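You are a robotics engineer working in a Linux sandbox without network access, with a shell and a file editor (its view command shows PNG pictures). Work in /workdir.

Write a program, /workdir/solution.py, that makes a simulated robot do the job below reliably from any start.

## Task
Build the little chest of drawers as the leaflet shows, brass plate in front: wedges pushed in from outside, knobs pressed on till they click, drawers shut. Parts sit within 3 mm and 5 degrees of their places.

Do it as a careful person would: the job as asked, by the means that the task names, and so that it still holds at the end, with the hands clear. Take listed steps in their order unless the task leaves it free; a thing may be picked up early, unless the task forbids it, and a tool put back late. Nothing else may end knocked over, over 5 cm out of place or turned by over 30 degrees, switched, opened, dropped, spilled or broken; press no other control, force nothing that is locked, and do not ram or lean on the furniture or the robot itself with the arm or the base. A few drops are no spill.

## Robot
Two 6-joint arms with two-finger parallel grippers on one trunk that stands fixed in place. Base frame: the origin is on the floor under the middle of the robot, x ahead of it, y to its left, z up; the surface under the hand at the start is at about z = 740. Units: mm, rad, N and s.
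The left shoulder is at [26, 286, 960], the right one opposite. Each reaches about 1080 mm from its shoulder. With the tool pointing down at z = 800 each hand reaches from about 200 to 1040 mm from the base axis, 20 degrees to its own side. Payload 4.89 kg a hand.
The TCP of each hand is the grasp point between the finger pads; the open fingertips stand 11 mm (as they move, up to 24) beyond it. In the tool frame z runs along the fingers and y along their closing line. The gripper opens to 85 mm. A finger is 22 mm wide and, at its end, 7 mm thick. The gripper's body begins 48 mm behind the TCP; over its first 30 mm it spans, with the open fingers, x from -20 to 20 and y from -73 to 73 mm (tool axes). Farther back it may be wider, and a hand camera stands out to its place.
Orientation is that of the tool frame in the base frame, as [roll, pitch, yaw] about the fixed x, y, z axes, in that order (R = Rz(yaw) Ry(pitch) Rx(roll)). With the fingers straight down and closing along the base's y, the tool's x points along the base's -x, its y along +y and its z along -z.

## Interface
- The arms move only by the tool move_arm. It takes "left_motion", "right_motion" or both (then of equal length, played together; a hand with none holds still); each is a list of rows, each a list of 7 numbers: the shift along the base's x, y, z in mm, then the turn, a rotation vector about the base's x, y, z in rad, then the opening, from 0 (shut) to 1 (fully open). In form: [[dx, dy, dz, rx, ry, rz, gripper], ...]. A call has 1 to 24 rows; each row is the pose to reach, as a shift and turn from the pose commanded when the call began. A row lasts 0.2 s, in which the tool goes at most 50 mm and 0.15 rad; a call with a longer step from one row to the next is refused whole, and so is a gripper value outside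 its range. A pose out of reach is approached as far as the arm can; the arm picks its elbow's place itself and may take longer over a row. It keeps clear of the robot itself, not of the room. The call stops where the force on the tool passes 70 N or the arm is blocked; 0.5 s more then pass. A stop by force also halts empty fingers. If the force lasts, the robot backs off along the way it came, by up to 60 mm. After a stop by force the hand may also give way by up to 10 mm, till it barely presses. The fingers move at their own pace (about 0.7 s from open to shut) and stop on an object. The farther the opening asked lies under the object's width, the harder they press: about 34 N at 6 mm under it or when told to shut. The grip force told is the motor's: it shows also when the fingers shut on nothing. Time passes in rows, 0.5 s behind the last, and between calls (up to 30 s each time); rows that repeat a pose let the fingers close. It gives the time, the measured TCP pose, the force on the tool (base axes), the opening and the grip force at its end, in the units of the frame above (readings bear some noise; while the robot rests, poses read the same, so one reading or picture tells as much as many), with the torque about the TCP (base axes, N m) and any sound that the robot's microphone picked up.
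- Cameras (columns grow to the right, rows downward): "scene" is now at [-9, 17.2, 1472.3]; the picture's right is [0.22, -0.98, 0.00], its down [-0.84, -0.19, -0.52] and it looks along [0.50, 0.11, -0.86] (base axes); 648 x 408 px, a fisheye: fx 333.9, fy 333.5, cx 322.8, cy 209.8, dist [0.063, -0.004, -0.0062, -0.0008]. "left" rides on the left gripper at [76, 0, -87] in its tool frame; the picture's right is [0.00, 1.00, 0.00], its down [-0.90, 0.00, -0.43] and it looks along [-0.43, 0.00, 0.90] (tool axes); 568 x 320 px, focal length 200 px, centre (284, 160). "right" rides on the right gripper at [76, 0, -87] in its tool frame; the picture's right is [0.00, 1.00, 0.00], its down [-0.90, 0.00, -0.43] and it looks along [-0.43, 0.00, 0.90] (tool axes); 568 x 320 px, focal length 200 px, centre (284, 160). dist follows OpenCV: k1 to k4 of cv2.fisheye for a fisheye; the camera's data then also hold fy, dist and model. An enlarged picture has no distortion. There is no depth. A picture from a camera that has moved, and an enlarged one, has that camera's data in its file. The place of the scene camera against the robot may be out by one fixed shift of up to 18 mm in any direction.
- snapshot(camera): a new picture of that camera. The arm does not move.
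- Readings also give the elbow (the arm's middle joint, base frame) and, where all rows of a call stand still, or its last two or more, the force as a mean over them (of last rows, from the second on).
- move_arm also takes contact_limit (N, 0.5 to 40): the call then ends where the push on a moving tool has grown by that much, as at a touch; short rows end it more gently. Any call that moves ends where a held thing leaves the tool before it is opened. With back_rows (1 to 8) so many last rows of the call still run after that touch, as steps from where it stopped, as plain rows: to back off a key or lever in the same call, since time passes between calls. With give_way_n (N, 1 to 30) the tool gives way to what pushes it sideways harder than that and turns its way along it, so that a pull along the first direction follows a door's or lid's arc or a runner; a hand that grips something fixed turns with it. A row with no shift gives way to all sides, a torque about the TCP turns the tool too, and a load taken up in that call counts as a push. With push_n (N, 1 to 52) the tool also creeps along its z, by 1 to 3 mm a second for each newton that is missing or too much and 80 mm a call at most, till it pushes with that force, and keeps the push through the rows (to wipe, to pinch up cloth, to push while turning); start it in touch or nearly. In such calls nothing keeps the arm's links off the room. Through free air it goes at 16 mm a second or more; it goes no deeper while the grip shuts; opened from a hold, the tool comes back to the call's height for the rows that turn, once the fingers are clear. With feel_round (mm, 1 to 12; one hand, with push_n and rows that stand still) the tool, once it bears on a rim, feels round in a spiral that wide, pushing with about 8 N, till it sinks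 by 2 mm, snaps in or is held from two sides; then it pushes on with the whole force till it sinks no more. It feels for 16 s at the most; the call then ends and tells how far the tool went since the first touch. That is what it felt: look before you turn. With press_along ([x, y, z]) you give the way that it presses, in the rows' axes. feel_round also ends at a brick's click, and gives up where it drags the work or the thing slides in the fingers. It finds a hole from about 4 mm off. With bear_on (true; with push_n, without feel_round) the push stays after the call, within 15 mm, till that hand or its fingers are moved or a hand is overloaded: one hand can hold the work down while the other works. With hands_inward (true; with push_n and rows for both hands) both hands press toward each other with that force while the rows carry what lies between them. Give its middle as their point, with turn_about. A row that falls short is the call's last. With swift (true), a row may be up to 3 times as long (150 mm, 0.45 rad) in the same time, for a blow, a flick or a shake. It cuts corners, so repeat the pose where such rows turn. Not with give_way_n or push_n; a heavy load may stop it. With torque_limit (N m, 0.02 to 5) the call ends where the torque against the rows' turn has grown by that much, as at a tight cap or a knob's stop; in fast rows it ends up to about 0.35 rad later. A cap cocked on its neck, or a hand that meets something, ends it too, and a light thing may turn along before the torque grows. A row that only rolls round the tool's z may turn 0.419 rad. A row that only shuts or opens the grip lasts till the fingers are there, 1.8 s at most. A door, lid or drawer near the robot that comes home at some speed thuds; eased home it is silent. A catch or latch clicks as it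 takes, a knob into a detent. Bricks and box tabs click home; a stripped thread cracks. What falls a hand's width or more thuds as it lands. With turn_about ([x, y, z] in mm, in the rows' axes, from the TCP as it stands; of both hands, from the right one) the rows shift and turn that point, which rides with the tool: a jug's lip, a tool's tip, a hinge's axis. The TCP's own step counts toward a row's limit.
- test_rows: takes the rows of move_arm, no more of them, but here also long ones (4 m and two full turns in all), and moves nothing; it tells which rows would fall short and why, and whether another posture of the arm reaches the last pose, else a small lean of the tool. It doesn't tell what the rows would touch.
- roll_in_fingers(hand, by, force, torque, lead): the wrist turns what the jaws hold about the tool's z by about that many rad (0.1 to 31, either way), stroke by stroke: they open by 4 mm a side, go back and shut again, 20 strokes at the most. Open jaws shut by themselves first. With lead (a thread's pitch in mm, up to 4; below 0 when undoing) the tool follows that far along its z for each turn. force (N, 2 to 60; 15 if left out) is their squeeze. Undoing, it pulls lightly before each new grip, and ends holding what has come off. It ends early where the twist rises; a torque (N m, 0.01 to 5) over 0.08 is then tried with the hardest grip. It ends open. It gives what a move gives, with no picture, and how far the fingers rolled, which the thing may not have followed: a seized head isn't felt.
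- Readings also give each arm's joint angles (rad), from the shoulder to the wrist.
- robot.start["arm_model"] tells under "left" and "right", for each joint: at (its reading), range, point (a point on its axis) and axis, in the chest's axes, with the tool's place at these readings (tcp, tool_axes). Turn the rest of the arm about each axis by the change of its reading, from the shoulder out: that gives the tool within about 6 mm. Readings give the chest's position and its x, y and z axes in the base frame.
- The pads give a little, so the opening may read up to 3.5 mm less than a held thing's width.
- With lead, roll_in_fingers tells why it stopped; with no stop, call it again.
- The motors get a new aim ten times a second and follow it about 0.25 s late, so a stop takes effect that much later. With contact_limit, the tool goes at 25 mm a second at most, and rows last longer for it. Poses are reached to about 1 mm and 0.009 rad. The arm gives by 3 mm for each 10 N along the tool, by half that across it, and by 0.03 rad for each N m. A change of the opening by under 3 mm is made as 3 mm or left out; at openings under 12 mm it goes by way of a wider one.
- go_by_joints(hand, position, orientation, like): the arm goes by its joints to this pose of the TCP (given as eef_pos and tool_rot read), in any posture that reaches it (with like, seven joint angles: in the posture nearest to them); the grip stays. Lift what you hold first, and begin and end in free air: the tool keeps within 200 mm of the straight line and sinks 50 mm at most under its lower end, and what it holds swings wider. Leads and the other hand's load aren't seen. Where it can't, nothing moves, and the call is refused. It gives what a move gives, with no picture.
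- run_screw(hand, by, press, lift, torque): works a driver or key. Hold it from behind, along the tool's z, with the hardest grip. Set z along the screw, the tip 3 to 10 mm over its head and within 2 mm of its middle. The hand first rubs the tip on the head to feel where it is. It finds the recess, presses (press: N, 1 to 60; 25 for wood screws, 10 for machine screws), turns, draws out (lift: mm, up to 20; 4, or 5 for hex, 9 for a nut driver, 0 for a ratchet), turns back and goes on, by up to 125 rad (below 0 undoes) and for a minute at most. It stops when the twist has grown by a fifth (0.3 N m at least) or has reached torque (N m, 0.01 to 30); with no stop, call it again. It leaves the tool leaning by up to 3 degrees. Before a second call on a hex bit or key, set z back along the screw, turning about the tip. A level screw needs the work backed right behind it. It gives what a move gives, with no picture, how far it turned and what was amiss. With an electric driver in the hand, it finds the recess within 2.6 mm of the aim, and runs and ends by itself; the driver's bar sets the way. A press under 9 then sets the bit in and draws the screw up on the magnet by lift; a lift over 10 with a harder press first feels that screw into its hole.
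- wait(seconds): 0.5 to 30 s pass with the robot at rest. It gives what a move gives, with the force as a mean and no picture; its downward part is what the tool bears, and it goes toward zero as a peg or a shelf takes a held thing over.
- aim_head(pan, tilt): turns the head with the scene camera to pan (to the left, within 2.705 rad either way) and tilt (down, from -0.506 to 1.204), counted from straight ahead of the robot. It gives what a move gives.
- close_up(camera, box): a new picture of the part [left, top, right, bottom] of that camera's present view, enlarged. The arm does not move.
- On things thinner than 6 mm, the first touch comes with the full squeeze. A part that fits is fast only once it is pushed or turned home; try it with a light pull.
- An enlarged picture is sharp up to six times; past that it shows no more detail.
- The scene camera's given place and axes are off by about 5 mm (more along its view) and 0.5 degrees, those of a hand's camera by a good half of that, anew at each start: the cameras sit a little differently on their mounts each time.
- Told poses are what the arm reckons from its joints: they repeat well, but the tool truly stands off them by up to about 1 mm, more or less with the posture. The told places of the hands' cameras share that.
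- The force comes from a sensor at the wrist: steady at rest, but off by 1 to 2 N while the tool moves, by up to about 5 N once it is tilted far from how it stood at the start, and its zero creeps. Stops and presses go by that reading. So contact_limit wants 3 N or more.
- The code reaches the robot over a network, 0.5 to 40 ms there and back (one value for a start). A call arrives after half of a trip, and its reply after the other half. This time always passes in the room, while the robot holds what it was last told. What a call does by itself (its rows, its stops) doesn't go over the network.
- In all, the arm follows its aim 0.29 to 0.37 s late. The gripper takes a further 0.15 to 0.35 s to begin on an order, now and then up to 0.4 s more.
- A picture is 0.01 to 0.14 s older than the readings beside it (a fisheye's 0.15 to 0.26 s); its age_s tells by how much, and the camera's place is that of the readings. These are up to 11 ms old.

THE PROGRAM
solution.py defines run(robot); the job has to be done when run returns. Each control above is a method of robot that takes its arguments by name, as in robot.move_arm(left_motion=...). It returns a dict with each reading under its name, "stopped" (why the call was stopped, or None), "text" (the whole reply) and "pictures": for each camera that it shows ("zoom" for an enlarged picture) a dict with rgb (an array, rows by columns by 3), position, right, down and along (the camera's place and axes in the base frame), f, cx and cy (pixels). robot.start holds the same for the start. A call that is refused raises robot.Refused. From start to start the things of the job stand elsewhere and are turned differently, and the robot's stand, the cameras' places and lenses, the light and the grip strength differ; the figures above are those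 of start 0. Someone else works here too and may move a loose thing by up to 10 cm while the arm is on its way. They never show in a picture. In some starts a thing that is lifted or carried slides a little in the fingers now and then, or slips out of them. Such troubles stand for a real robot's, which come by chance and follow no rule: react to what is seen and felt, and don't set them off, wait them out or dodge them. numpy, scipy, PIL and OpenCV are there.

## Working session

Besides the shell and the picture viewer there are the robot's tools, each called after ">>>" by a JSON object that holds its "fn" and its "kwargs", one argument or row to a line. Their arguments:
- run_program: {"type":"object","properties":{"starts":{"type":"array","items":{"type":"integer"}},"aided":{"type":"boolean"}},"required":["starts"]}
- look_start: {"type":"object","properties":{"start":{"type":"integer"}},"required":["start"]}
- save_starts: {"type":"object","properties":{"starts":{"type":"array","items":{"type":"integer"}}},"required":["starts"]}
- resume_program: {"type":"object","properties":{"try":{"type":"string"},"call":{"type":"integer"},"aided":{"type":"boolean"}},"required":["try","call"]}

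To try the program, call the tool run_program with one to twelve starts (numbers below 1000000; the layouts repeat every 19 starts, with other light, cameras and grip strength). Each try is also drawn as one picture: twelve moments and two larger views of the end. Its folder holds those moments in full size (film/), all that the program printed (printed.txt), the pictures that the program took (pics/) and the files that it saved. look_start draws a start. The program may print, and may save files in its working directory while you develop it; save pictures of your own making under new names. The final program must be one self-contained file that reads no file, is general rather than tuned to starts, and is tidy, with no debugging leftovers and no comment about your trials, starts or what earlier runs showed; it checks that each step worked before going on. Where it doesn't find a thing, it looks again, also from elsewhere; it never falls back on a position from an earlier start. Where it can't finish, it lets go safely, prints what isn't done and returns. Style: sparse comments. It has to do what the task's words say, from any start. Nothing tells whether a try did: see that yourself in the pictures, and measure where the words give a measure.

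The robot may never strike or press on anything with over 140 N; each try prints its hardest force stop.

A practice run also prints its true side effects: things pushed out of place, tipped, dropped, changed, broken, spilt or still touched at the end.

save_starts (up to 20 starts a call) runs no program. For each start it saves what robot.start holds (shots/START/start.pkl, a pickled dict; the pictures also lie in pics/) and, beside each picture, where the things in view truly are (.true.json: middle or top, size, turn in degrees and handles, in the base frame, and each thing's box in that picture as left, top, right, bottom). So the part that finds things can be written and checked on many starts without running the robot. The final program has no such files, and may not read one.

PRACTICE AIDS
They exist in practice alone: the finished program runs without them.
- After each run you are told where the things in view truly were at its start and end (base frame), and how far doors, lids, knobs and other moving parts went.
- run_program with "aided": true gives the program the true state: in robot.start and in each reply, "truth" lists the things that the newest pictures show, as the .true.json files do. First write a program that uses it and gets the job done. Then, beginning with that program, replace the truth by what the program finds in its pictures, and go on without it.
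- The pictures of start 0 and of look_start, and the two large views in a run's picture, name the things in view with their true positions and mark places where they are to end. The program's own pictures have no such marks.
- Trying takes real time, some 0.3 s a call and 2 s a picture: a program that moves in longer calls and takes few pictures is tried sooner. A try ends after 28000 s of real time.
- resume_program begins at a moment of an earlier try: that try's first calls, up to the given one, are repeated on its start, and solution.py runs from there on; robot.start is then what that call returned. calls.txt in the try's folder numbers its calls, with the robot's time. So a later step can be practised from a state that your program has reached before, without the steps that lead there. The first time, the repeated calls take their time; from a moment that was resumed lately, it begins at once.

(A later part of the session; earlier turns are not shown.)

```bash
cd /workdir && cat src/d_vision.py src/e_find.py
```

```text
# ---------------------------------------------------------------- seeing

class View:
    """An undistorted picture and the pose of its camera (x right, y down, z along)."""

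    def __init__(self, picture, correction=np.eye(4)):
        self.rgb = np.asarray(picture['rgb'])
        self.f, self.centre = picture['f'], np.array([picture['cx'], picture['cy']])
        self.size = np.array(self.rgb.shape[1::-1])
        self.told = camera_pose(picture)
        self.pose = self.told @ correction
        self.tone = cv2.GaussianBlur(self.rgb.astype(np.float32), (0, 0), 0.7)
        self.blockers = []

    @property
    def eye(self):
        return self.pose[:3, 3]

    def project(self, points):
        local = (points - self.eye) @ self.pose[:3, :3]
        return self.centre + self.f * local[..., :2] / np.maximum(local[..., 2:], 1.0)

    def rays(self, pixels):
        flat = (np.asarray(pixels, float) - self.centre) / self.f
        return np.concatenate([flat, np.ones_like(flat[..., :1])], -1) @ self.pose[:3, :3].T

    def on_plane(self, pixels, height):
        rays = self.rays(pixels)
        return self.eye + rays * (height - self.eye[2]) / np.minimum(rays[..., 2:], -1e-3)

    def pixel_size(self, point):
        return max((point - self.eye) @ self.pose[:3, 2], 30.0) / self.f

    def shows(self, points, others=(), border=3):
        pixels = self.project(points)
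        seen = ((pixels > border) & (pixels < self.size - border)).all(1)
        for shape, pose, margin in [(*other, -0.005) for other in others] + self.blockers:
            if seen.any():
                back = inv(pose)
                seen[seen] = ~shape.hides(place(back, points[seen]), place(back, self.eye), margin)
        return seen

    def sample(self, image, pixels):
        where = (pixels - 0.5).astype(np.float32)
        return cv2.remap(image, where[..., 0], where[..., 1], cv2.INTER_LINEAR, borderMode=cv2.BORDER_REPLICATE)


def camera_pose(picture):
    pose = shift(*picture['position'])
    pose[:3, :3] = Rotation.from_matrix(np.array([picture[k] for k in ('right', 'down', 'along')]).T).as_matrix()
    return pose


def visible_edges(view, shape, pose, others=()):
    """Edge points in sight: their pixels, their normals in the picture, and how a step of the pose shifts them."""
    eye = place(inv(pose), view.eye)
    sight = unit(eye - shape.points)
    outline = (sight * shape.n1).sum(1) * (sight * shape.n2).sum(1) < 0
    keep = np.flatnonzero((outline | ~shape.soft) & (np.abs((sight * shape.along).sum(1)) < 0.97))
    keep = keep[view.shows(place(pose, shape.points[keep]), [(shape, pose), *others])]
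    points = place(pose, shape.points[keep])
    pixels = view.project(points)
    along = unit(view.project(points + 0.1 * shape.along[keep] @ pose[:3, :3].T) - pixels)
    normals, local = along[:, ::-1] * [1, -1], (points - view.eye) @ view.pose[:3, :3]
    slope = (np.c_[normals, -(normals * local[:, :2]).sum(1) / local[:, 2]] * view.f / local[:, 2:]) @ view.pose[:3, :3].T
    return pixels, normals, np.c_[slope, np.cross(points - pose[:3, 3], slope)]


def doubt_left(views, shape, pose, others):
    """A measure, in mm, of how loosely the edges that the views would show fix the shape's pose."""
    slopes = np.vstack([visible_edges(view, shape, pose, others)[2] for view in views]) / np.repeat([1, shape.radius], 3)
    return np.sqrt(np.trace(np.linalg.inv(slopes.T @ slopes + 0.1 * np.eye(6))))


class EdgeScan:
    """Contrast across a shape's edges in one view."""
    STEP = 0.5

    def __init__(self, view, shape, pose, others, spread):
        pixels, normals, self.jacobian = visible_edges(view, shape, pose, others)
        self.count = len(pixels)
        if not self.count:
            return
        self.reach = int(np.clip(np.linalg.norm(self.jacobian @ spread, axis=1).max() + 4, 5, 70) / self.STEP)
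        self.offsets = np.arange(-self.reach, self.reach + 1) * self.STEP
        lines = pixels[:, None] + normals[:, None] * (np.arange(-self.reach - 2, self.reach + 3) * self.STEP)[:, None]
        aside = normals[:, None, ::-1] * [1, -1]
        tones = np.mean([view.sample(view.tone, lines + k * aside) for k in (-2, -1, 0, 1, 2)], axis=0)
        rise = tones[:, 4:] - tones[:, :-4]
        self.contrast = np.linalg.norm(rise, axis=2)
        relative = ((rise / (tones[:, :-4] + rise / 2 + 25)) ** 2).sum(2)
        self.strength = relative / (relative + 0.12 ** 2)

    def score(self, steps, blur):
        """Summed edge strength after each of the steps."""
        stride = 1 + self.count // 200
        merit = cv2.GaussianBlur(self.strength[::stride], (0, 1), max(blur / self.STEP, 0.5))
        columns = (steps @ self.jacobian[::stride].T / self.STEP + self.reach).astype(np.float32)
        rows = np.broadcast_to(np.arange(len(merit), dtype=np.float32), columns.shape)
        return stride * cv2.remap(merit, columns, rows, cv2.INTER_NEAREST, borderMode=cv2.BORDER_REPLICATE).sum(1)

    def nearest(self, step, width):
        """For each point the offset and weight of the edge that best explains it after the step."""
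        left, mid, right = self.contrast[:, :-2], self.contrast[:, 1:-1], self.contrast[:, 2:]
        peak = (mid > left) & (mid >= right)
        offsets = self.offsets[1:-1] + self.STEP * 0.5 * (right - left) / np.maximum(2 * mid - left - right, 1e-6) * peak
        miss = offsets - (self.jacobian @ step)[:, None]
        weight = peak * self.strength[:, 1:-1] * np.exp(-0.5 * (miss / width) ** 2)
        best = np.arange(self.count), weight.argmax(1)
        return offsets[best], weight[best]


def leeway(shifts, turns, frame=np.eye(4)):
    """Columns: how far a pose may be off along (mm) and about (degrees) the frame's axes."""
    axes = frame[:3, :3]
    return np.block([[axes * shifts, np.zeros((3, 3))], [np.zeros((3, 3)), axes * rad(turns)]])


class Fit:
    """The pose, near a guess, at which a shape's edges lie on those in the views."""

    def __init__(self, views, shape, guess, spread, others=(), search=True):
        self.pose, self.match, self.count, self.information = guess, 0.0, 0, np.zeros((6, 6))
        used = np.zeros(6)
        for stage in range(0 if search else 1, 3):
            scans = [EdgeScan(view, shape, self.pose, others, spread * (stage == 0)) for view in views]
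            scans = [scan for scan in scans if scan.count]
            self.count = sum(scan.count for scan in scans)
            if self.count < 8:
                self.match = 0.0
                return
            change = self._search(scans, spread) if stage == 0 else np.zeros(6)
            change = self._settle(scans, spread, used, change, (1.5, 1.0, 0.7)[stage])
            used += change
            self.pose = moved(self.pose, spread @ change)
        self.match = np.concatenate([scan.nearest(spread @ change, 1.0)[1] for scan in scans]).mean()

    @staticmethod
    def _search(scans, spread):
        random = np.random.default_rng(0)
        swing = np.median(np.concatenate([np.linalg.norm(scan.jacobian @ spread, axis=1) for scan in scans]))
        best = np.zeros((1, 6))
        for scale, count in ((1.0, 4000), (0.3, 2000), (0.12, 1000), (0.05, 600)):
            tries = best[random.integers(len(best), size=count)] + scale * random.uniform(-1, 1, (count, 6))
            tries = np.vstack([best, np.clip(tries, -1.1, 1.1)])
            scores = sum(scan.score(tries @ spread.T, max(0.12 * scale * swing, 0.5)) for scan in scans)
            best = tries[np.argsort(-scores * (1 - 0.01 * (tries ** 2).sum(1)))[:12]]
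        return best[0]

    def _settle(self, scans, spread, used, change, width):
        jacobian = np.vstack([scan.jacobian for scan in scans])
        slopes = jacobian @ spread
        for _ in range(4):
            offsets, weights = map(np.concatenate, zip(*(scan.nearest(spread @ change, width) for scan in scans)))
            weights = weights * 0.5
            change = np.linalg.solve(slopes.T @ (slopes * weights[:, None]) + 4 * np.eye(6),
                                     slopes.T @ (weights * offsets) - 4 * used)
        self.information = jacobian.T @ (jacobian * weights[:, None])
        return change


def calibrated(sightings, doubt, height):
    """The camera's offset from its told pose that makes several fits of one resting part agree.

    Returns that offset and the part's pose. Sightings are (view, fit) pairs."""
    start = flattened(sightings[0][1].pose)
    start[2, 3] = sightings[0][1].pose[2, 3]

    def misses(change):
        offset, pose = moved(np.eye(4), change[:6]), moved(start, np.r_[change[6:9], 0, 0, change[9]])
        rows = [change[:6] / doubt, [(pose[2, 3] - height) / 0.3]]
        for view, fit in sightings:
            expected = view.pose @ inv(view.told @ offset) @ pose
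            noise = np.linalg.inv(fit.information + 1e-3 * np.eye(6)) + np.diag([0.2] * 3 + [0.001] * 3) ** 2
            rows.append(np.linalg.solve(np.linalg.cholesky(noise), step_between(fit.pose, expected)))
        return np.concatenate(rows)

    change = least_squares(misses, np.zeros(10), x_scale=[1, 1, 1, 0.003, 0.003, 0.003, 1, 1, 1, 0.01]).x
    return moved(np.eye(4), change[:6]), moved(start, np.r_[change[6:9], 0, 0, change[9]])


def reconciled(fits, guesses, spreads, discord):
    """Poses of things that best explain their fits, keyed by (view, thing), in two views.

    All that view 1 shows may be off by one step within the discord. The poses are keyed like the fits."""
    links = {}
    for view, thing in itertools.product((0, 1), range(len(guesses))):
        lever = np.eye(6)
        lever[:3, 3:] = np.cross(guesses[thing][:3, 3] - guesses[0][:3, 3], np.eye(3))
        links[view, thing] = np.hstack([spread * (i == thing) for i, spread in enumerate(spreads)] + [view * lever @ discord])
    normal = 4 * np.eye(6 * len(guesses) + 6) + sum(links[key].T @ fit.information @ links[key] for key, fit in fits.items())
    pull = sum(links[key].T @ fit.information @ step_between(guesses[key[1]], fit.pose) for key, fit in fits.items())
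    change = np.linalg.solve(normal, pull)
    return {key: moved(guesses[key[1]], link @ change) for key, link in links.items()}


def flattened(pose):
    return shift(*pose[:3, 3]) @ turn(Z, heading_of(pose[:3, 0]))


def stitched(pictures, f=900.0):
    """One picture from several enlargements of the same camera's view."""
    spans = [(np.array([(0, 0), p['rgb'].shape[1::-1]]) - (p['cx'], p['cy'])) * f / p['f'] for p in pictures]
    low, high = np.min(spans, axis=(0, 1)), np.max(spans, axis=(0, 1))
    width, height = (high - low).astype(int)
    total, weight = np.zeros((height, width, 3), np.float32), np.full((height, width, 1), 1e-6, np.float32)
    for picture, span in zip(pictures, spans):
        scale = f / picture['f']
        warp = np.c_[np.eye(2) * scale, span[0] - low + (scale - 1) / 2]
        rows, columns = (np.minimum(np.arange(n), np.arange(n)[::-1]) for n in picture['rgb'].shape[:2])
        fade = cv2.warpAffine(np.minimum.outer(rows, columns).astype(np.float32), warp, (width, height))[..., None]
        total += fade * cv2.warpAffine(picture['rgb'], warp, (width, height), borderMode=cv2.BORDER_REPLICATE)
        weight += fade
    return {**pictures[0], 'rgb': (total / weight).astype(np.uint8), 'f': f, 'cx': -low[0], 'cy': -low[1]}


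# ---------------------------------------------------------------- finding

# Per colour: middle and spread of log(red/green), log(blue/green) against the table's, and the range of brightness.
TINTS = {'green': ((0.0, 0.0), (0.08, 0.12), (-1.2, 0.6)), 'dark': ((0.49, -0.08), (0.1, 0.12), (-1.5, -0.05)),
         'red': ((0.7, -0.26), (0.1, 0.14), (-1.4, 0.5)), 'pale': ((0.28, -0.05), (0.09, 0.12), (-0.6, 1.2)),
         'blond': ((0.35, -0.16), (0.08, 0.1), (-0.7, 0.8)), 'white': ((0.24, 0.06), (0.12, 0.14), (-0.3, 1.5))}
WOOD = ('dark', 'red', 'pale', 'blond')


def tint_of(rgb):
    red, green, blue = np.log(cv2.GaussianBlur(rgb.astype(np.float32), (0, 0), 1.0) + 6).transpose(2, 0, 1)
    return np.dstack([red - green, blue - green, green])


def table_tint(rgb):
    tints = tint_of(rgb)[::3, ::3].reshape(-1, 3)
    tints = tints[(tints[:, 1] < 0.1) & (tints[:, 2] > 3)]
    return np.median(tints[tints[:, 0] < np.percentile(tints[:, 0], 3) + 0.08], axis=0)


class Colours(dict):
    """For each colour, how well each pixel of a view has it."""

    def __init__(self, view, reference):
        super().__init__()
        self.tints = tint_of(view.rgb) - reference.astype(np.float32)

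    def __missing__(self, name):
        if isinstance(name, tuple):
            self[name] = np.max([self[one] for one in name], axis=0)
        else:
            middle, spread, (least, most) = TINTS[name]
            off = (((self.tints[..., :2] - np.float32(middle)) / np.float32(spread)) ** 2).sum(2)
            self[name] = 1 / (1 + (off / 2.5) ** 2) * ((self.tints[..., 2] > least) & (self.tints[..., 2] < most))
        return self[name]


def outline(view, shape, pose, size, origin=(0, 0), scale=1.0):
    mask = np.zeros(size, np.uint8)
    for solid in shape.solids:
        corners = ((view.project(place(pose, solid)) - origin) * scale - 0.5).clip(-5000, 5000)
        cv2.fillConvexPoly(mask, cv2.convexHull(np.rint(corners * 16).astype(np.int32)), 1, shift=4)
    return mask


def patches(view, mask, shape, rests, period):
    """Poses at which the shape's outline fits a patch of the mask, with their scores, best first."""
    rows, columns = np.nonzero(mask[::3, ::3] > 0.5)
    found = []
    for rest in rests:
        height = place(rest, shape.middle)[2]
        spots = view.on_plane(np.c_[columns, rows] * 3.0, height)
        cells, counts = np.unique(np.round(spots[:, :2] / (1.2 * shape.radius)), axis=0, return_counts=True)
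        for cell, count in sorted(zip(cells, counts), key=lambda pair: -pair[1])[:40]:
            spot = np.r_[cell * 1.2 * shape.radius, height]
            scale = min(20 * view.pixel_size(spot) / shape.radius, 1.5)
            if count * (3 * scale) ** 2 < 25 or np.hypot(*spot[:2]) > 1300:
                continue
            centre = view.project(spot)
            warp = np.c_[np.eye(2) * 2 * scale, 96 - (centre - 0.5) * 2 * scale - 0.5]
            patch = cv2.resize(cv2.warpAffine(mask, warp, (192, 192)), (96, 96), interpolation=cv2.INTER_AREA)
            spectrum, best = fft.rfft2(patch), []
            for heading in range(0, period, 12):
                pose = shift(*spot[:2]) @ turn(Z, heading) @ rest
                inside = outline(view, shape, pose, (60, 60), centre - 30 / scale, scale).astype(np.float32)
                around = cv2.dilate(inside, np.ones((5, 5))) - inside
                stencil = inside / max(inside.sum(), 1) - 0.7 * around / max(around.sum(), 1)
                _, score, _, at = cv2.minMaxLoc(fft.irfft2(spectrum * fft.rfft2(stencil, (96, 96)).conj())[:37, :37])
                best.append((score, shift(*(view.on_plane(centre + (np.array(at) - 18) / scale, height) - spot)) @ pose))
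            found += [one for i, one in enumerate(best) if best[i - 1][0] <= one[0] > best[(i + 1) % len(best)][0]]
    distinct = []
    for score, pose in sorted(found, key=lambda one: -one[0])[:80]:
        gaps = (gap_between(pose, other) for _, other in distinct)
        if score > 0.3 and not any(distance < 0.3 * shape.radius and angle < 20 for distance, angle in gaps):
            distinct.append((score, pose))
    return distinct


class Table:
    """The table top as a rectangle; its frame has x along the front edge and y away from the robot."""

    def __init__(self, view):
        mask = cv2.morphologyEx((view.colours['green'] > 0.5).astype(np.uint8), cv2.MORPH_OPEN, np.ones((7, 7)))
        edges = cv2.findContours(mask, cv2.RETR_EXTERNAL, cv2.CHAIN_APPROX_SIMPLE)[0]
        edge = np.vstack([one for one in edges if cv2.contourArea(one) > 0.03 * mask.sum()])
        corners = view.on_plane(cv2.approxPolyDP(cv2.convexHull(edge), 4, True)[:, 0], TABLE)
        sides = (np.roll(corners, 1, axis=0) - corners) @ [1, 1j, 0]
        heading = np.degrees(np.angle((sides ** 4 / np.abs(sides) ** 2).sum())) / 4
        self.pose = shift(z=TABLE) @ turn(Z, wrapped(heading + 112, 90) - 112)
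        local = place(inv(self.pose), corners)[:, :2]
        self.low, self.high = local.min(0), local.max(0)

    def margin(self, points):
        """How far inside the table's edges the points lie."""
        local = place(inv(self.pose), points)[..., :2]
        return np.minimum(local - self.low, self.high - local).min(-1)

    def in_view(self, view):
        corners = place(self.pose, box(*np.c_[self.low, self.high], (0,)))
        steps = np.linspace(0, 1, 60)[:, None, None, None]
        points = (corners * steps + corners[:, None] * (1 - steps)).reshape(-1, 3)
        points = points[(points - view.eye) @ view.pose[:3, 2] > 30]
        mask = np.zeros(view.size[::-1], np.uint8)
        if len(points):
            cv2.fillConvexPoly(mask, cv2.convexHull(view.project(points).astype(np.int32)), 1)
        return mask


class Thing:
    def __init__(self, kind, pose, shape=None):
        self.kind, self.pose, self.shape = kind, pose, shape or SHAPES[kind]

    @property
    def middle(self):
        return place(self.pose, self.shape.middle)


class Scene:
    """What is known of the table and the things on it."""

    def __init__(self, table=None):
        self.table, self.things = table, []
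        self.wanted = collections.Counter(['leaflet', 'plinth', 'rack', 'knob block'] + [kind for kind, _, _ in PLACES])
        self.built = [(SHAPES['plinth'], LEVEL)]
        self.chest_shape = SHAPES['plinth']

    def all(self, kind):
        return [thing for thing in self.things if thing.kind == kind]

    def missing(self, kind):
        return self.wanted[kind] - len(self.all(kind))

    def besides(self, *things):
        return [(thing.shape, thing.pose) for thing in self.things if thing not in things]

    def add(self, thing):
        self.things.append(thing)
        self.wanted[thing.kind] += 1

    def remove(self, thing):
        self.things.remove(thing)
        self.wanted[thing.kind] -= 1

    def build_in(self, thing, slot):
        self.remove(thing)
        self.built.append((thing.shape, slot))
        self.chest_shape = self.all('plinth')[0].shape = Group(self.built)

    def in_sight(self, view, thing):
        points = place(thing.pose, thing.shape.skin[::1 + len(thing.shape.skin) // 100])
        return view.shows(points, self.besides(thing)).mean()

    def sureness(self, view, thing, fit, others=None):
        """Edge match times the share of the thing's face that has its colour."""
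        kind, shape = thing.kind, thing.shape
        points = place(fit.pose, shape.skin[::1 + len(shape.skin) // 300])
        points = points[view.shows(points, self.besides(thing) if others is None else others)]
        if len(points) < 5:
            return 0.0
        own, green = (view.sample(view.colours[colour], view.project(points)[None]).mean()
                      for colour in (COLOUR[kind] if shape is SHAPES[kind] else WOOD, 'green'))
        return fit.match * min(1.0, own / 0.5) * min(1.0, 1.1 - green) ** 3

    def search(self, view, kind, shape=None, count=1, rests=None, rise=2.0):
        """Up to so many poses of the kind in the parts of the view that no known thing explains."""
        shape = shape or (self.chest_shape if kind == 'plinth' else SHAPES[kind])
        mask = view.colours[COLOUR[kind] if shape is SHAPES[kind] else WOOD].copy()
        mask[self.table.in_view(view) == 0] = 0.3
        for other, pose in self.besides():
            mask[cv2.dilate(outline(view, other, pose, mask.shape), np.ones((3, 3))) > 0] = 0.3
        rests = [resting(shape, rest) for rest in rests or RESTS.get(kind, [LEVEL])]
        spots = patches(view, mask, shape, rests, PERIOD.get(kind, 360))
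        spots = [one for one in spots if self.table.margin(place(one[1], shape.middle)) > 0]
        slack, fits = 3 + 0.08 * shape.radius, []
        for score, pose in spots[:4 + 3 * count]:
            if score > 0.7 * spots[min(2 * count, len(spots)) - 1][0]:
                fit = Fit([view], shape, pose, leeway((slack, slack, rise), (0, 0, 10)), self.besides())
                fits.append((self.sureness(view, Thing(kind, pose, shape), fit), score, fit.pose))
        found = []
        for sureness, score, pose in sorted(fits, key=lambda one: -one[0] * one[1] ** 0.5):
            if sureness > 0.45 and all(np.linalg.norm(place(pose, shape.middle) - place(other, shape.middle))
                                       > 0.8 * shape.radius for other in found):
                found.append(pose)
        return found[:count]

    def find_leaflet(self, view):
        """Its foot is a straight white edge along the table, with green in front and at both ends."""
        xs, ys = (np.arange(low, high, 5.0) for low, high in zip(self.table.low, self.table.high))
        ground = place(self.table.pose, np.stack(np.broadcast_arrays(xs, ys[:, None], 0), -1))
        lead = view.sample(view.colours['white'] - view.colours['green'], view.project(ground))
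        across, deep = np.meshgrid(*[np.arange(-50, 51) * 5.0] * 2)
        best = -np.inf, None
        for angle in range(-30, 31, 2):
            x, y = place(turn(Z, -angle), np.stack([across, deep, 0 * deep], -1)).transpose(2, 0, 1)[:2]
            inside = (np.abs(x) < 210) & (y > 0) & (y < 25)
            around = (np.abs(x) < 240) & (np.abs(y) < 25) & ~inside
            scores = cv2.filter2D(lead, -1, inside / inside.sum() - around / around.sum(), borderType=cv2.BORDER_CONSTANT)
            _, score, _, (column, row) = cv2.minMaxLoc(scores)
            best = max(best, (score, self.table.pose @ shift(xs[column], ys[row]) @ turn(Z, angle)), key=lambda one: one[0])
        if best[0] > 0.9:
            self.things.append(Thing('leaflet', Fit([view], SHAPES['leaflet'], best[1], leeway((25, 8, 2), (0, 0, 2))).pose))

    def refit(self, view, thing, slack):
        """The thing's pose in the view, if it is within the slack of where it was."""
        spin = 0 if thing.kind == 'knob' and thing.pose[2, 2] > 0.9 else slack
        fit = Fit([view], thing.shape, thing.pose, leeway((slack, slack, 1), (0, 0, spin)), self.besides(thing))
        return fit.pose if self.sureness(view, thing, fit) > 0.45 else None

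    def touch_up(self, view, centre):
        """Takes the poses of a thing's neighbours from a close view."""
        for thing in self.things:
            if thing is not centre and thing.kind != 'leaflet' and self.in_sight(view, thing) > 0.4:
                pose = self.refit(view, thing, 5)
                thing.pose = thing.pose if pose is None else pose

    def review(self, view):
        """Forgets the things that the view should show and does not."""
        for thing in list(self.things):
            if thing.kind != 'leaflet' and self.in_sight(view, thing) > 0.4:
                pose = self.refit(view, thing, 7)
                if pose is None:
                    self.things.remove(thing)
                elif gap_between(pose, thing.pose)[0] > 5 or gap_between(pose, thing.pose)[1] > 3:
                    thing.pose = pose

    def discover(self, view):
        """Looks for all that is missing."""
        if self.missing('leaflet'):
            self.find_leaflet(view)
        for kind in ('plinth', 'cover', 'rack', 'knob block', 'drawer', 'shelf', *IN_RACK, 'wedge', 'knob'):
            if kind == 'rack' and self.missing(kind):
                parts = [part for part in IN_RACK if self.missing(part)]
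                group = Group([(SHAPES[kind], LEVEL)] + [(SHAPES[part], IN_RACK[part]) for part in parts])
                for pose in self.search(view, kind, group):
                    self.things += [Thing(kind, pose)] + [Thing(part, pose @ IN_RACK[part]) for part in parts]
                continue
            if kind == 'knob':
                for block, seat in itertools.product(self.all('knob block'), IN_BLOCK):
                    knob = Thing(kind, block.pose @ seat)
                    vacant = all(gap_between(knob.pose, known.pose)[0] > 10 for known in self.all(kind))
                    if self.missing(kind) > 0 and vacant and self.refit(view, knob, 3) is not None:
                        self.things.append(knob)
            rests = RESTS.get(kind, [LEVEL])
            for some in (rests[:1], rests[1:]):
                if some and self.missing(kind) > 0:
                    self.things += [Thing(kind, pose) for pose in self.search(view, kind, None, self.missing(kind), some)]
        for chest in self.all('plinth'):
            chest.shape = self.chest_shape
```

```bash
cd /workdir && cat src/f_arm.py src/g_hand.py src/h_grasp.py
```

```text
# ---------------------------------------------------------------- the arms

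SPAN = 85.0
UPPER_ARM, FOREARM, WRIST_OFFSET, WRIST_LINK, TOOL_LENGTH = 425.0, 392.0, 134.0, 100.0, 242.0
TRUNK = Body([box((-300, 180), both(560), (0, 800)), box((-200, 70), both(120), (0, 1550))])
PALM = Body([box(both(20), both(40), (-140, -48))])


def fingertip(opening):
    """How far the fingertips stand beyond the tool point."""
    return np.interp(opening, (0, 13, 30, 51, 60, 73, 85), (24.1, 24.7, 23.7, 20.9, 19.0, 15.4, 11.2))


@functools.lru_cache(None)
def gripper(least, most):
    """The room that the gripper takes at all openings between the two."""
    tip, inner, outer = fingertip(least), least / 2, most / 2
    solids = [hull(box(both(20), both(outer + 22), (tip - 45,)), box(both(20), both(max(outer + 30, 48)), (tip - 62,)),
                   box(both(20), both(62 + outer / 4), (-78,))),
              hull(ring(40, -78, 8), ring(48, -95, 8), ring(48, -140, 8)),
              hull(box((35,), both(24), (-122, -98)), box((97,), both(24), (-77,)), box((108,), both(24), (-101, -122)))]
    for side in (1, -1):
        solids += [box(both(11), (side * inner, side * (outer + 7)), (tip - 8, tip)),
                   box(both(11), (side * inner, side * (outer + 13.5)), (tip - 36, tip - 7.5)),
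                   hull(box(both(11), (side * inner, side * (outer + 13.5)), (tip - 32,)),
                        box(both(15), (side * inner, side * (outer + 30)), (tip - 43, tip - 56)))]
    return Body(solids)


@functools.lru_cache(None)
def fingers(opening):
    return Body(gripper(opening, opening).solids[3:])


class Posture:
    """The elbow-up posture of an arm for one tool pose or an array of them."""

    def __init__(self, shoulder, tools):
        side, along = np.sign(shoulder[1]), tools[..., :3, 2]
        self.shoulder, self.tools = shoulder, tools
        self.wrist = tools[..., :3, 3] - TOOL_LENGTH * along
        x, y = np.moveaxis(self.wrist - shoulder, -1, 0)[:2]
        pan = np.arctan2(y, x) + side * np.arcsin(WRIST_OFFSET / np.maximum(np.hypot(x, y), WRIST_OFFSET))
        self.outward = side * np.stack([-np.sin(pan), np.cos(pan), 0 * pan], -1)
        self.link = side * unit(np.cross(along, self.outward))
        self.line = self.wrist - WRIST_LINK * self.link + WRIST_OFFSET * self.outward - shoulder
        self.spare = UPPER_ARM + FOREARM - np.linalg.norm(self.line, axis=-1)
        self.roll = np.degrees(np.arctan2((self.link * tools[..., :3, 1]).sum(-1), -(self.link * tools[..., :3, 0]).sum(-1)))
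        self.tilt = np.degrees(np.arccos(np.clip(-along[..., 2], -1, 1)))
        self.possible = (self.spare > 10) & (self.spare < 600) & (np.abs(self.roll) < 168) & (self.tilt < 66)

    def strain(self):
        cost = 3 * np.exp(-self.spare.clip(0) / 35) + 0.2 * (self.roll / 120) ** 2 + (self.roll / 165) ** 10
        return np.where(self.possible, cost, np.inf)

    def arm_balls(self):
        """Centres and radii of balls that cover the arm down to the gripper."""
        length = np.linalg.norm(self.line)
        ahead = (UPPER_ARM ** 2 - FOREARM ** 2 + length ** 2) / (2 * length)
        up = np.sign(self.shoulder[1]) * unit(np.cross(self.line, self.outward))
        elbow = self.shoulder + self.line * ahead / length + up * np.sqrt(max(UPPER_ARM ** 2 - ahead ** 2, 0))
        end, inward, along = self.shoulder + self.line, -WRIST_OFFSET * self.outward, self.tools[:3, 2]
        links = [(self.shoulder + inward, elbow + inward, 70, 8), (elbow + inward, elbow, 70, 3), (elbow, end, 52, 9),
                 (end - 0.1 * inward, end + inward, 50, 5), (end + inward - 20 * self.link, self.wrist, 50, 4),
                 (self.wrist - 20 * along, self.wrist + 100 * along, 48, 5)]
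        return np.vstack([np.c_[np.linspace(a, b, count), np.full(count, radius)] for a, b, radius, count in links])

    def balls(self, opening):
        hand = np.array([(0, 0, -105, 50), (0, 0, -62, 32), (80, 0, -99, 38), (48, 0, -110, 28)]
                        + [ball for y in (1, -1) for ball in ((0, y * 46, -62, 32), (0, y * (opening / 2 + 14), -25, 26),
                                                              (0, y * (opening / 2 + 5), 8, 20))], float)
        return np.vstack([self.arm_balls(), np.c_[place(self.tools, hand[:, :3]), hand[:, 3]]])


def ball_gap(some, others):
    return (cdist(some[:, :3], others[:, :3]) - some[:, 3:] - others[:, 3]).min()


def straight(a, b, length=45.0, angle=7.5):
    """Poses from a, left out, to b, in steps of at most that length and angle."""
    distance, degrees = gap_between(a, b)
    count, step = int(max(distance / length, degrees / angle)) + 1, step_between(a, b)
    return [moved(a, step * (i + 1) / count) for i in range(count)]


class Room:
    """The free room for one hand among the things, the table, the wall behind it and the other arm."""
    ENOUGH = 20.0

    def __init__(self, hand, table, things, other_arm=None):
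        self.hand, self.table, self.other_arm = hand, table, other_arm
        self.clouds = [place(pose, shape.cloud).T.astype(np.float32) for shape, pose in things]
        self.bounds = np.array([(*place(pose, shape.middle), shape.radius) for shape, pose in things]).reshape(-1, 4)

    def near(self, point, reach):
        close = np.linalg.norm(self.bounds[:, :3] - point, axis=1) < self.bounds[:, 3] + reach
        return np.hstack([self.clouds[i] for i in np.flatnonzero(close)] + [np.zeros((3, 0), np.float32)])

    def body_gap(self, body, pose, enough=ENOUGH):
        back = inv(pose).astype(np.float32)
        points = back[:3, :3] @ self.near(place(pose, body.middle), body.radius + enough) + back[:3, 3:]
        return body.gap_to(points, min(enough, place(pose, body.corners)[:, 2].min() - TABLE + 1.1))

    def arm_gap(self, tool):
        """The arm's least gap, less a margin for what the balls leave out."""
        posture = Posture(self.hand.shoulder, tool)
        if not posture.possible:
            return -np.inf
        balls = posture.balls(SPAN / 2)
        wrist = balls[17:-10]
        gaps = [(wrist[:, 2] - wrist[:, 3]).min() - TABLE - 15, -(TRUNK.depth(balls[17:, :3]) + balls[17:, 3]).max() - 10]
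        if self.table is not None:
            gaps.append((self.table.high[1] - place(inv(self.table.pose), balls[:, :3])[:, 1] - balls[:, 3]).min())
        if self.other_arm is not None:
            gaps.append(ball_gap(balls, self.other_arm) - 5)
        points = self.near(posture.wrist, 200).T[::6]
        if len(points):
            gaps.append((cdist(wrist[:, :3], points).min(1) - wrist[:, 3]).min() - 8)
        return min(gaps)

    def gap(self, tool, body, load=None):
        return min(self.body_gap(body, tool), self.arm_gap(tool), self.body_gap(load[0], tool @ load[1]) if load else np.inf)

    def clears(self, tool, body):
        return self.body_gap(body, tool, 1.6) > 1.5 and self.arm_gap(tool) > 1.5

    def swing(self, a, b):
        """Poses from a to b on a straight line, the tool turning as the wrist's joints do."""
        rolls = [Posture(self.hand.shoulder, pose).roll for pose in (a, b)]
        poses = [a]
        for share in np.linspace(0, 1, 2 + int(max(abs(rolls[1] - rolls[0]), gap_between(a, b)[1]) / 25))[1:]:
            pose = a + share * (b - a)
            along = unit(pose[:3, 2])
            across = unit(np.cross(along, X))
            pose[:3, :3] = np.c_[np.cross(across, along), across, along]
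            poses.append(pose @ turn(Z, np.interp(share, (0, 1), rolls) - Posture(self.hand.shoulder, pose).roll))
        path, last, travelled = [], a, 0.0
        fine = [pose for p, q in zip(poses, poses[1:]) for pose in straight(p, q, 10, 1.7)]
        for before, pose in zip([a] + fine, fine):
            if np.any(np.array(gap_between(last, pose)) > (48, 8.3)):
                path.append(before)
                last = before
        return path + [b]

    def path(self, a, b, body, load=None):
        """A free way from a to b that rises no higher than it must."""
        ends = min(self.gap(a, body, load), self.gap(b, body, load))
        for height, pull in itertools.product((0, 30, 60, 100, 150, 210, 280), (0, 90, 200)):
            level = max(a[2, 3], b[2, 3]) + height
            tops = [shift(*(pull * unit((self.hand.shoulder - pose[:3, 3]) * (1, 1, 0)))) @ raised(pose, level - pose[2, 3])
                    for pose in (a, b)]
            if not Posture(self.hand.shoulder, np.array(tops)).possible.all():
                continue
            middle = self.swing(*tops)
            if all(self.gap(pose, body, load) > min(14, max(ends, 8)) for pose in middle[:-1] + tops):
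                legs = straight(a, tops[0], 24), straight(tops[1], b, 24)
                if all(self.gap(pose, body, load) > min(ends - 1, 6) for pose in legs[0] + legs[1]):
                    return (straight(a, tops[0]) + middle + straight(tops[1], b))
        raise Failed(f'no free way for the {self.hand.name} hand')


class Link:
    """The robot and its latest readings."""

    def __init__(self, robot):
        self.robot, self.readings, self.rested = robot, robot.start, True

    def call(self, name, **arguments):
        count_call()
        try:
            reply = getattr(self.robot, name)(**arguments)
        except self.robot.Refused as refusal:
            raise Failed(f'the robot refused: {refusal}') from None
        if 'left_eef_pos' in reply:
            self.readings = {key: value for key, value in reply.items() if key not in ('pictures', 'truth')}
            self.rested = name == 'wait'
        return reply

    def rest(self):
        """Lets the arms creep to their end, so that the readings go with the next picture."""
        if not self.rested:
            self.call('wait', seconds=0.6)

    def close_up(self, camera, box):
        return self.call('close_up', camera=camera, box=[int(round(edge)) for edge in box])['pictures']['zoom']


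class Hand:
    def __init__(self, link, name):
        start = link.robot.start
        self.link, self.name = link, name
        self.shoulder = np.add(start['chest position'], start['arm_model'][name]['point'][0])
        self.camera = View(start['pictures'][name])
        self.mount = inv(self.pose) @ self.camera.told
        self.lens, self.tint = None, None
        self.aim, self.opening = self.pose, SPAN
        self.thing, self.grip, self.hold = None, None, None

    def reading(self, name):
        return np.array(self.link.readings[f'{self.name}_{name}'], float)

    @property
    def pose(self):
        pose = shift(*self.reading('eef_pos'))
        pose[:3, :3] = Rotation.from_euler('xyz', self.reading('tool_rot')).as_matrix()
        return pose

    @property
    def width(self):
        return float(self.reading('grip_width'))

    @property
    def body(self):
        width = round(self.width if self.thing else self.opening)
        return gripper(width, width)

    @property
    def load(self):
        return (self.thing.shape, self.grip) if self.thing else None

    def balls(self):
        return Posture(self.shoulder, self.pose).balls(self.width)

    def holds(self):
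        return self.hold is not None and -4.5 < self.width - self.hold.width < 3.5

    def follow(self, poses, opening=None, loaded=False, **options):
        """Moves through the poses; tells whether a touch ended the move."""
        self.opening = self.opening if opening is None else opening
        for first in range(0, len(poses), 20):
            part = poses[first:first + 20]
            rows = [[*map(float, step_between(self.aim, pose)), float(np.clip(self.opening / SPAN, 0, 1))] for pose in part]
            reply = self.link.call('move_arm', **{f'{self.name}_motion': rows}, **options)
            heard(reply)
            astray = gap_between(self.pose, part[-1])[0] > (25 if loaded else 6)
            self.aim = self.pose if reply['stopped'] or astray or 'push_n' in options else part[-1]
            if self.thing and not self.holds():
                raise Failed(f'the {self.thing.kind} slipped out of the {self.name} hand')
            if options and (reply['stopped'] or astray):
                return True
            if reply['stopped'] or astray:
                raise Failed(f"the {self.name} hand was stopped: {reply['stopped'] or 'it fell short'}")
        return False

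    def glide(self, pose, opening=None, pace=24.0, **options):
        return self.follow(straight(self.aim, pose, pace) + [pose], opening, **options)

    def corrected(self, pose):
        """The aim that takes out the arm's present lag on the way to the pose."""
        return moved(pose, step_between(self.pose, self.aim))

    def settle(self, pose, tolerance=0.45):
        self.glide(pose)
        for _ in range(3):
            distance, angle = gap_between(self.pose, pose)
            if distance < tolerance and angle < 0.2:
                break
            self.follow([self.corrected(pose)] * 2)

    def ease_off(self, pose):
        """Leaves a place at which the hand presses."""
        self.glide(pose, pace=10, loaded=True)
        self.aim = self.pose

    def set_fingers(self, opening):
        self.follow([self.aim], opening)

    def equip(self, view, tool):
        """Notes in the view what the hand itself hides."""
        view.blockers = [(fingers(round(self.width)), tool, 0.3), (PALM, tool, 0.0)]
        return view

    def imagined(self, tool):
        """The camera's view from that tool pose, with no picture in it."""
        view = copy.copy(self.camera)
        view.pose = tool @ self.mount
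        return self.equip(view, tool)

    def look(self, points=None):
        """A picture, enlarged to the points if there are any."""
        self.link.rest()
        if points is None:
            picture = self.link.call('snapshot', camera=self.name)['pictures'][self.name]
        else:
            pixels, size = self.imagined(self.pose).project(points), self.camera.size
            box = np.clip([pixels.min(0) - 3, pixels.max(0) + 3], 0, size)
            half = np.maximum((box[1] - box[0]) / 2, size / 11)
            middle = np.clip(box.mean(0), half, size - half)
            picture = self.link.close_up(self.name, np.r_[middle - half, middle + half])
        view = View({**picture, 'position': place(self.pose, self.mount[:3, 3])}, LEVEL if self.lens is None else self.lens)
        if self.tint is None:
            self.tint = table_tint(view.rgb)
        view.colours = Colours(view, self.tint)
        return self.equip(view, self.pose)

# ---------------------------------------------------------------- grasps

class Hold:
    """A way to pinch a part: along an axis through a point, which lies so deep in the pads and so far off their middle."""

    def __init__(self, point, axis, width, depths, slides=(0,), play=10.0, cost=0.0):
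        self.width, self.opening = width, min(width + play, SPAN)
        self.body = gripper(round(width + 3.2, 1), self.opening)
        self.tips = box(both(11), both(width / 2), (fingertip(width),))
        grips, costs = [], []
        for closing, angle in itertools.product((axis, -axis), range(0, 360, 5)):
            along = place(turn(axis, angle), np.roll(np.abs(axis), 1))
            frame = shift(*point)
            frame[:3, :3] = np.c_[np.cross(closing, along), closing, along]
            for depth, slide in itertools.product(depths, slides):
                grips.append(frame @ shift(-slide, 0, depth - fingertip(width)))
                costs.append(cost + 0.2 * abs(depth - depths[0]) + 0.05 * abs(slide))
        self.grips, self.costs = np.array(grips), np.array(costs)


SIDE_HOLDS = [Hold((0, 0, 102), X, 12, (14, 9)), Hold((0, 0, 100), Y, 36, (4, 1, -2), (0, -4, 4), cost=4)]
HOLDS = {
    'plinth': [Hold((x, -1, 0), X, 51.4, (6,), play=5.6) for x in both(32)],
    'left side': SIDE_HOLDS,
    'right side': SIDE_HOLDS,
    'partition': [Hold((0, 0, 70), X, 12, (12, 7)), Hold((0, 0, 68), Y, 80, (4, 1, -2), (0, -4, 4), cost=4)],
    'back': [Hold((x, 0, 71), Y, 6, (12, 7), play=12) for x in both(32)],
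    'cover': [Hold((0, 0, 24), Y, 16, (9, 6, 3), play=14)],
    'wedge': [Hold((-15, 0, 7), Y, 14, (4.5, 3, 1.5), (0, -3, 3, -5, 5))],
    'shelf': [Hold((0, -27, 4), X, 58.3, (3.3, 2.3, 1.3, 0.3), play=9)],
    'drawer': [Hold((0, -27, 24), X, 50.9, (8, 3, 0), play=9)],
    'knob': [Hold((0, 0, 12.5), X, 15, (7, 5.5, 4, 2.5), (0, -2, 2, -4, 4, -6, 6), play=8)],
}

# Turns that leave a part as it was.
ALIKE = collections.defaultdict(lambda: [LEVEL], {
    'partition': [LEVEL, turn(Z, 180)], 'back': [LEVEL, turn(Z, 180)], 'cover': [LEVEL, turn(Z, 180)],
    'shelf': [a @ b for a in (LEVEL, turn(Z, 180)) for b in (LEVEL, shift(z=8) @ turn(Y, 180))],
    'knob': [turn(Z, angle) for angle in range(0, 360, 15)],
})

# How a part goes in: the last stretch, on which it is guided; how far short of home the fingers let it go;
# the lean of the tool towards the chest; the play above its bed; the most force it needs.
Fitting = collections.namedtuple('Fitting', 'run short lean play force')
FITTINGS = {
    'left side': Fitting(13, 0, 0, 0, 20), 'right side': Fitting(13, 0, 0, 0, 20), 'partition': Fitting(13, 0, 0, 0, 20),
    'back': Fitting(86, 0, 0, 0, 16), 'cover': Fitting(33, 0, 0, 0, 20), 'wedge': Fitting(30, 0, 15, 0.3, 20),
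    'shelf': Fitting(80, 38, 10, 0.35, 6), 'drawer': Fitting(90, 42, 20, 0.35, 6), 'knob': Fitting(8, 0, 40, 0, 30),
}
HOVER = 45.0

Plan = collections.namedtuple('Plan', 'hand thing hold grip alike goal cost')


def backed(tool, distance):
    return tool @ shift(z=-distance)


def grasp_plan(scene, hands, things, goals, way, lean=0, run=0, barred=()):
    """The cheapest way for one of the hands to take one of the things and bring it to one of the goals, or None.

    Things map to a cost of their own. Going in at a goal takes a run along the way."""
    kind, goals, options = next(iter(things)).kind, np.array(goals), []
    for hand, hold in itertools.product(hands, HOLDS[kind]):
        puts = Posture(hand.shoulder, goals[:, None] @ hold.grips)
        if way[2] < -0.5:
            off = puts.tilt / 25
        else:
            wish = pointing(heading_of(way), lean)[:3, :3]
            off = np.degrees(np.arccos(np.clip(((puts.tools[..., :3, :3] * wish).sum((-1, -2)) - 1) / 2, -1, 1))) / 12
        put_costs = puts.strain() + np.where(off < 3, off ** 2, np.inf)
        usable = np.flatnonzero(np.isfinite(put_costs.min(0)))
        for thing, bias in things.items():
            picks = Posture(hand.shoulder, (thing.pose @ np.array(ALIKE[kind]))[:, None] @ hold.grips[usable])
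            pick_costs = picks.strain() + (picks.tilt / 45) ** 2 + bias + 3 * barred.count((hand, thing))
            pick_costs[(picks.tools[..., 2, :3] @ hold.tips.T).min(-1) + picks.tools[..., 2, 3] < TABLE + 0.5] = np.inf
            totals = hold.costs[usable] + pick_costs.min(0) + put_costs[:, usable].min(0)
            options += [(totals[k], hand, thing, hold, usable[k], pick_costs[:, k], put_costs[:, usable[k]])
                        for k in np.flatnonzero(np.isfinite(totals))]

    @functools.lru_cache(None)
    def room(hand, without):
        return Room(hand, scene.table, scene.besides(without))

    @functools.lru_cache(None)
    def can_put(hand, thing, hold, i, goal):
        tool = goals[goal] @ hold.grips[i]
        return all(room(hand, thing).clears(pose, hold.body) for pose in (tool, shift(*-way * (run + 15)) @ tool, backed(tool, 30)))

    def can_pick(hand, thing, hold, i, alike):
        tool = thing.pose @ ALIKE[kind][alike] @ hold.grips[i]
        return all(room(hand, None).clears(pose, hold.body) for pose in (tool, backed(tool, 15), backed(tool, HOVER), raised(tool, 30)))

    def first(costs, most, fits):
        return next((k for k in np.argsort(costs)[:most] if np.isfinite(costs[k]) and fits(k)), None)

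    best = None
    for total, hand, thing, hold, i, pick_costs, put_costs in sorted(options, key=lambda option: option[0])[:2000]:
        if best and total > best.cost - 0.5:
            break
        goal = first(put_costs, 2, functools.partial(can_put, hand, thing, hold, i))
        alike = None if goal is None else first(pick_costs, 12, functools.partial(can_pick, hand, thing, hold, i))
        if alike is not None and (not best or hold.costs[i] + pick_costs[alike] + put_costs[goal] < best.cost):
            best = Plan(hand, thing, hold, hold.grips[i], ALIKE[kind][alike], goal, hold.costs[i] + pick_costs[alike] + put_costs[goal])
    return best


def distances(thing, spots, heading, *areas):
    """How far the thing is from rectangles (middle, half size) laid at each of the spots."""
    points = place(thing.pose, thing.shape.points[::1 + len(thing.shape.points) // 100])
    local = place(turn(Z, -heading), points[None] - spots[:, None])[..., :2]
    return [np.linalg.norm((np.abs(local - middle) - half).clip(0), axis=2).min(1) for middle, half in areas]


def best_site(scene, hands):
    """Where the chest stands with its front towards the robot and room to work, and the parts that are in the way there."""
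    chest = scene.all('plinth')[0]
    spots = box(np.arange(500, 800, 12), np.arange(-160, 340, 12), (TABLE + 18,))
    tools = [(0, shift(-90, 0, 115) @ pointing(0, 15)), (0, shift(64, 0, 180) @ pointing(90)),
             (1, shift(90, 0, 115) @ pointing(180, 15)), (1, shift(-32, -70, 30) @ pointing(90, 42)),
             (1, shift(-32, -90, 80) @ pointing(90, 10))]
    upright = [shift(x, 0, 30) @ pointing(heading) for x in both(32) for heading in both(90)]
    best = np.inf, None, []
    for heading in np.arange(min(heading_of(scene.table.pose[:3, 0]), -90) - 10, -64, 7.5):
        sites = np.array([shift(*spot) for spot in spots]) @ turn(Z, heading)
        cost = 0.002 * np.linalg.norm(spots - chest.pose[:3, 3], axis=1)
        cost += sum(Posture(hands[side].shoulder, sites @ tool).strain() for side, tool in tools)
        cost += np.min([Posture(hand.shoulder, chest.pose @ grip).strain() + Posture(hand.shoulder, sites @ grip).strain()
                        for hand in hands for grip in upright], axis=0)
        for corners, least in ((box(both(96), both(56), (0,)), 25), (box(both(60), (-140,), (0,)), -200)):
            margin = scene.table.margin(spots[:, None] + place(turn(Z, heading), corners)).min(1)
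            cost += np.where(margin > least, 2 * np.exp(-margin.clip(-40) / 40), np.inf)
        hindrances = {}
        for thing in scene.things:
            if thing is not chest:
                beside, ahead = distances(thing, spots, heading, ((0, 0), (96, 56)), ((0, -120), (65, 65)))
                weight, reach = {'leaflet': (5, 45), 'cover': (2, 20)}.get(thing.kind, (4, 25))
                hindrance = np.where(beside > 10, weight * np.exp(-beside / reach), np.inf)
                hindrance += {'cover': 0, 'drawer': 2, 'wedge': 0.5}.get(thing.kind, 6) * np.exp(-ahead / 15)
                if thing.kind in ('drawer', 'wedge', 'shelf', 'cover'):
                    hindrances[thing] = hindrance
                    hindrance = hindrance.clip(max=3)
                cost += hindrance
        i = cost.argmin()
        if cost[i] < best[0]:
            best = cost[i], sites[i], [thing for thing, hindrance in hindrances.items() if hindrance[i] > 3]
    note('site', best[0], [t.kind for t in best[2]])
    if best[1] is None:
        raise Failed('there is no room for the chest')
    return best[1:]
```

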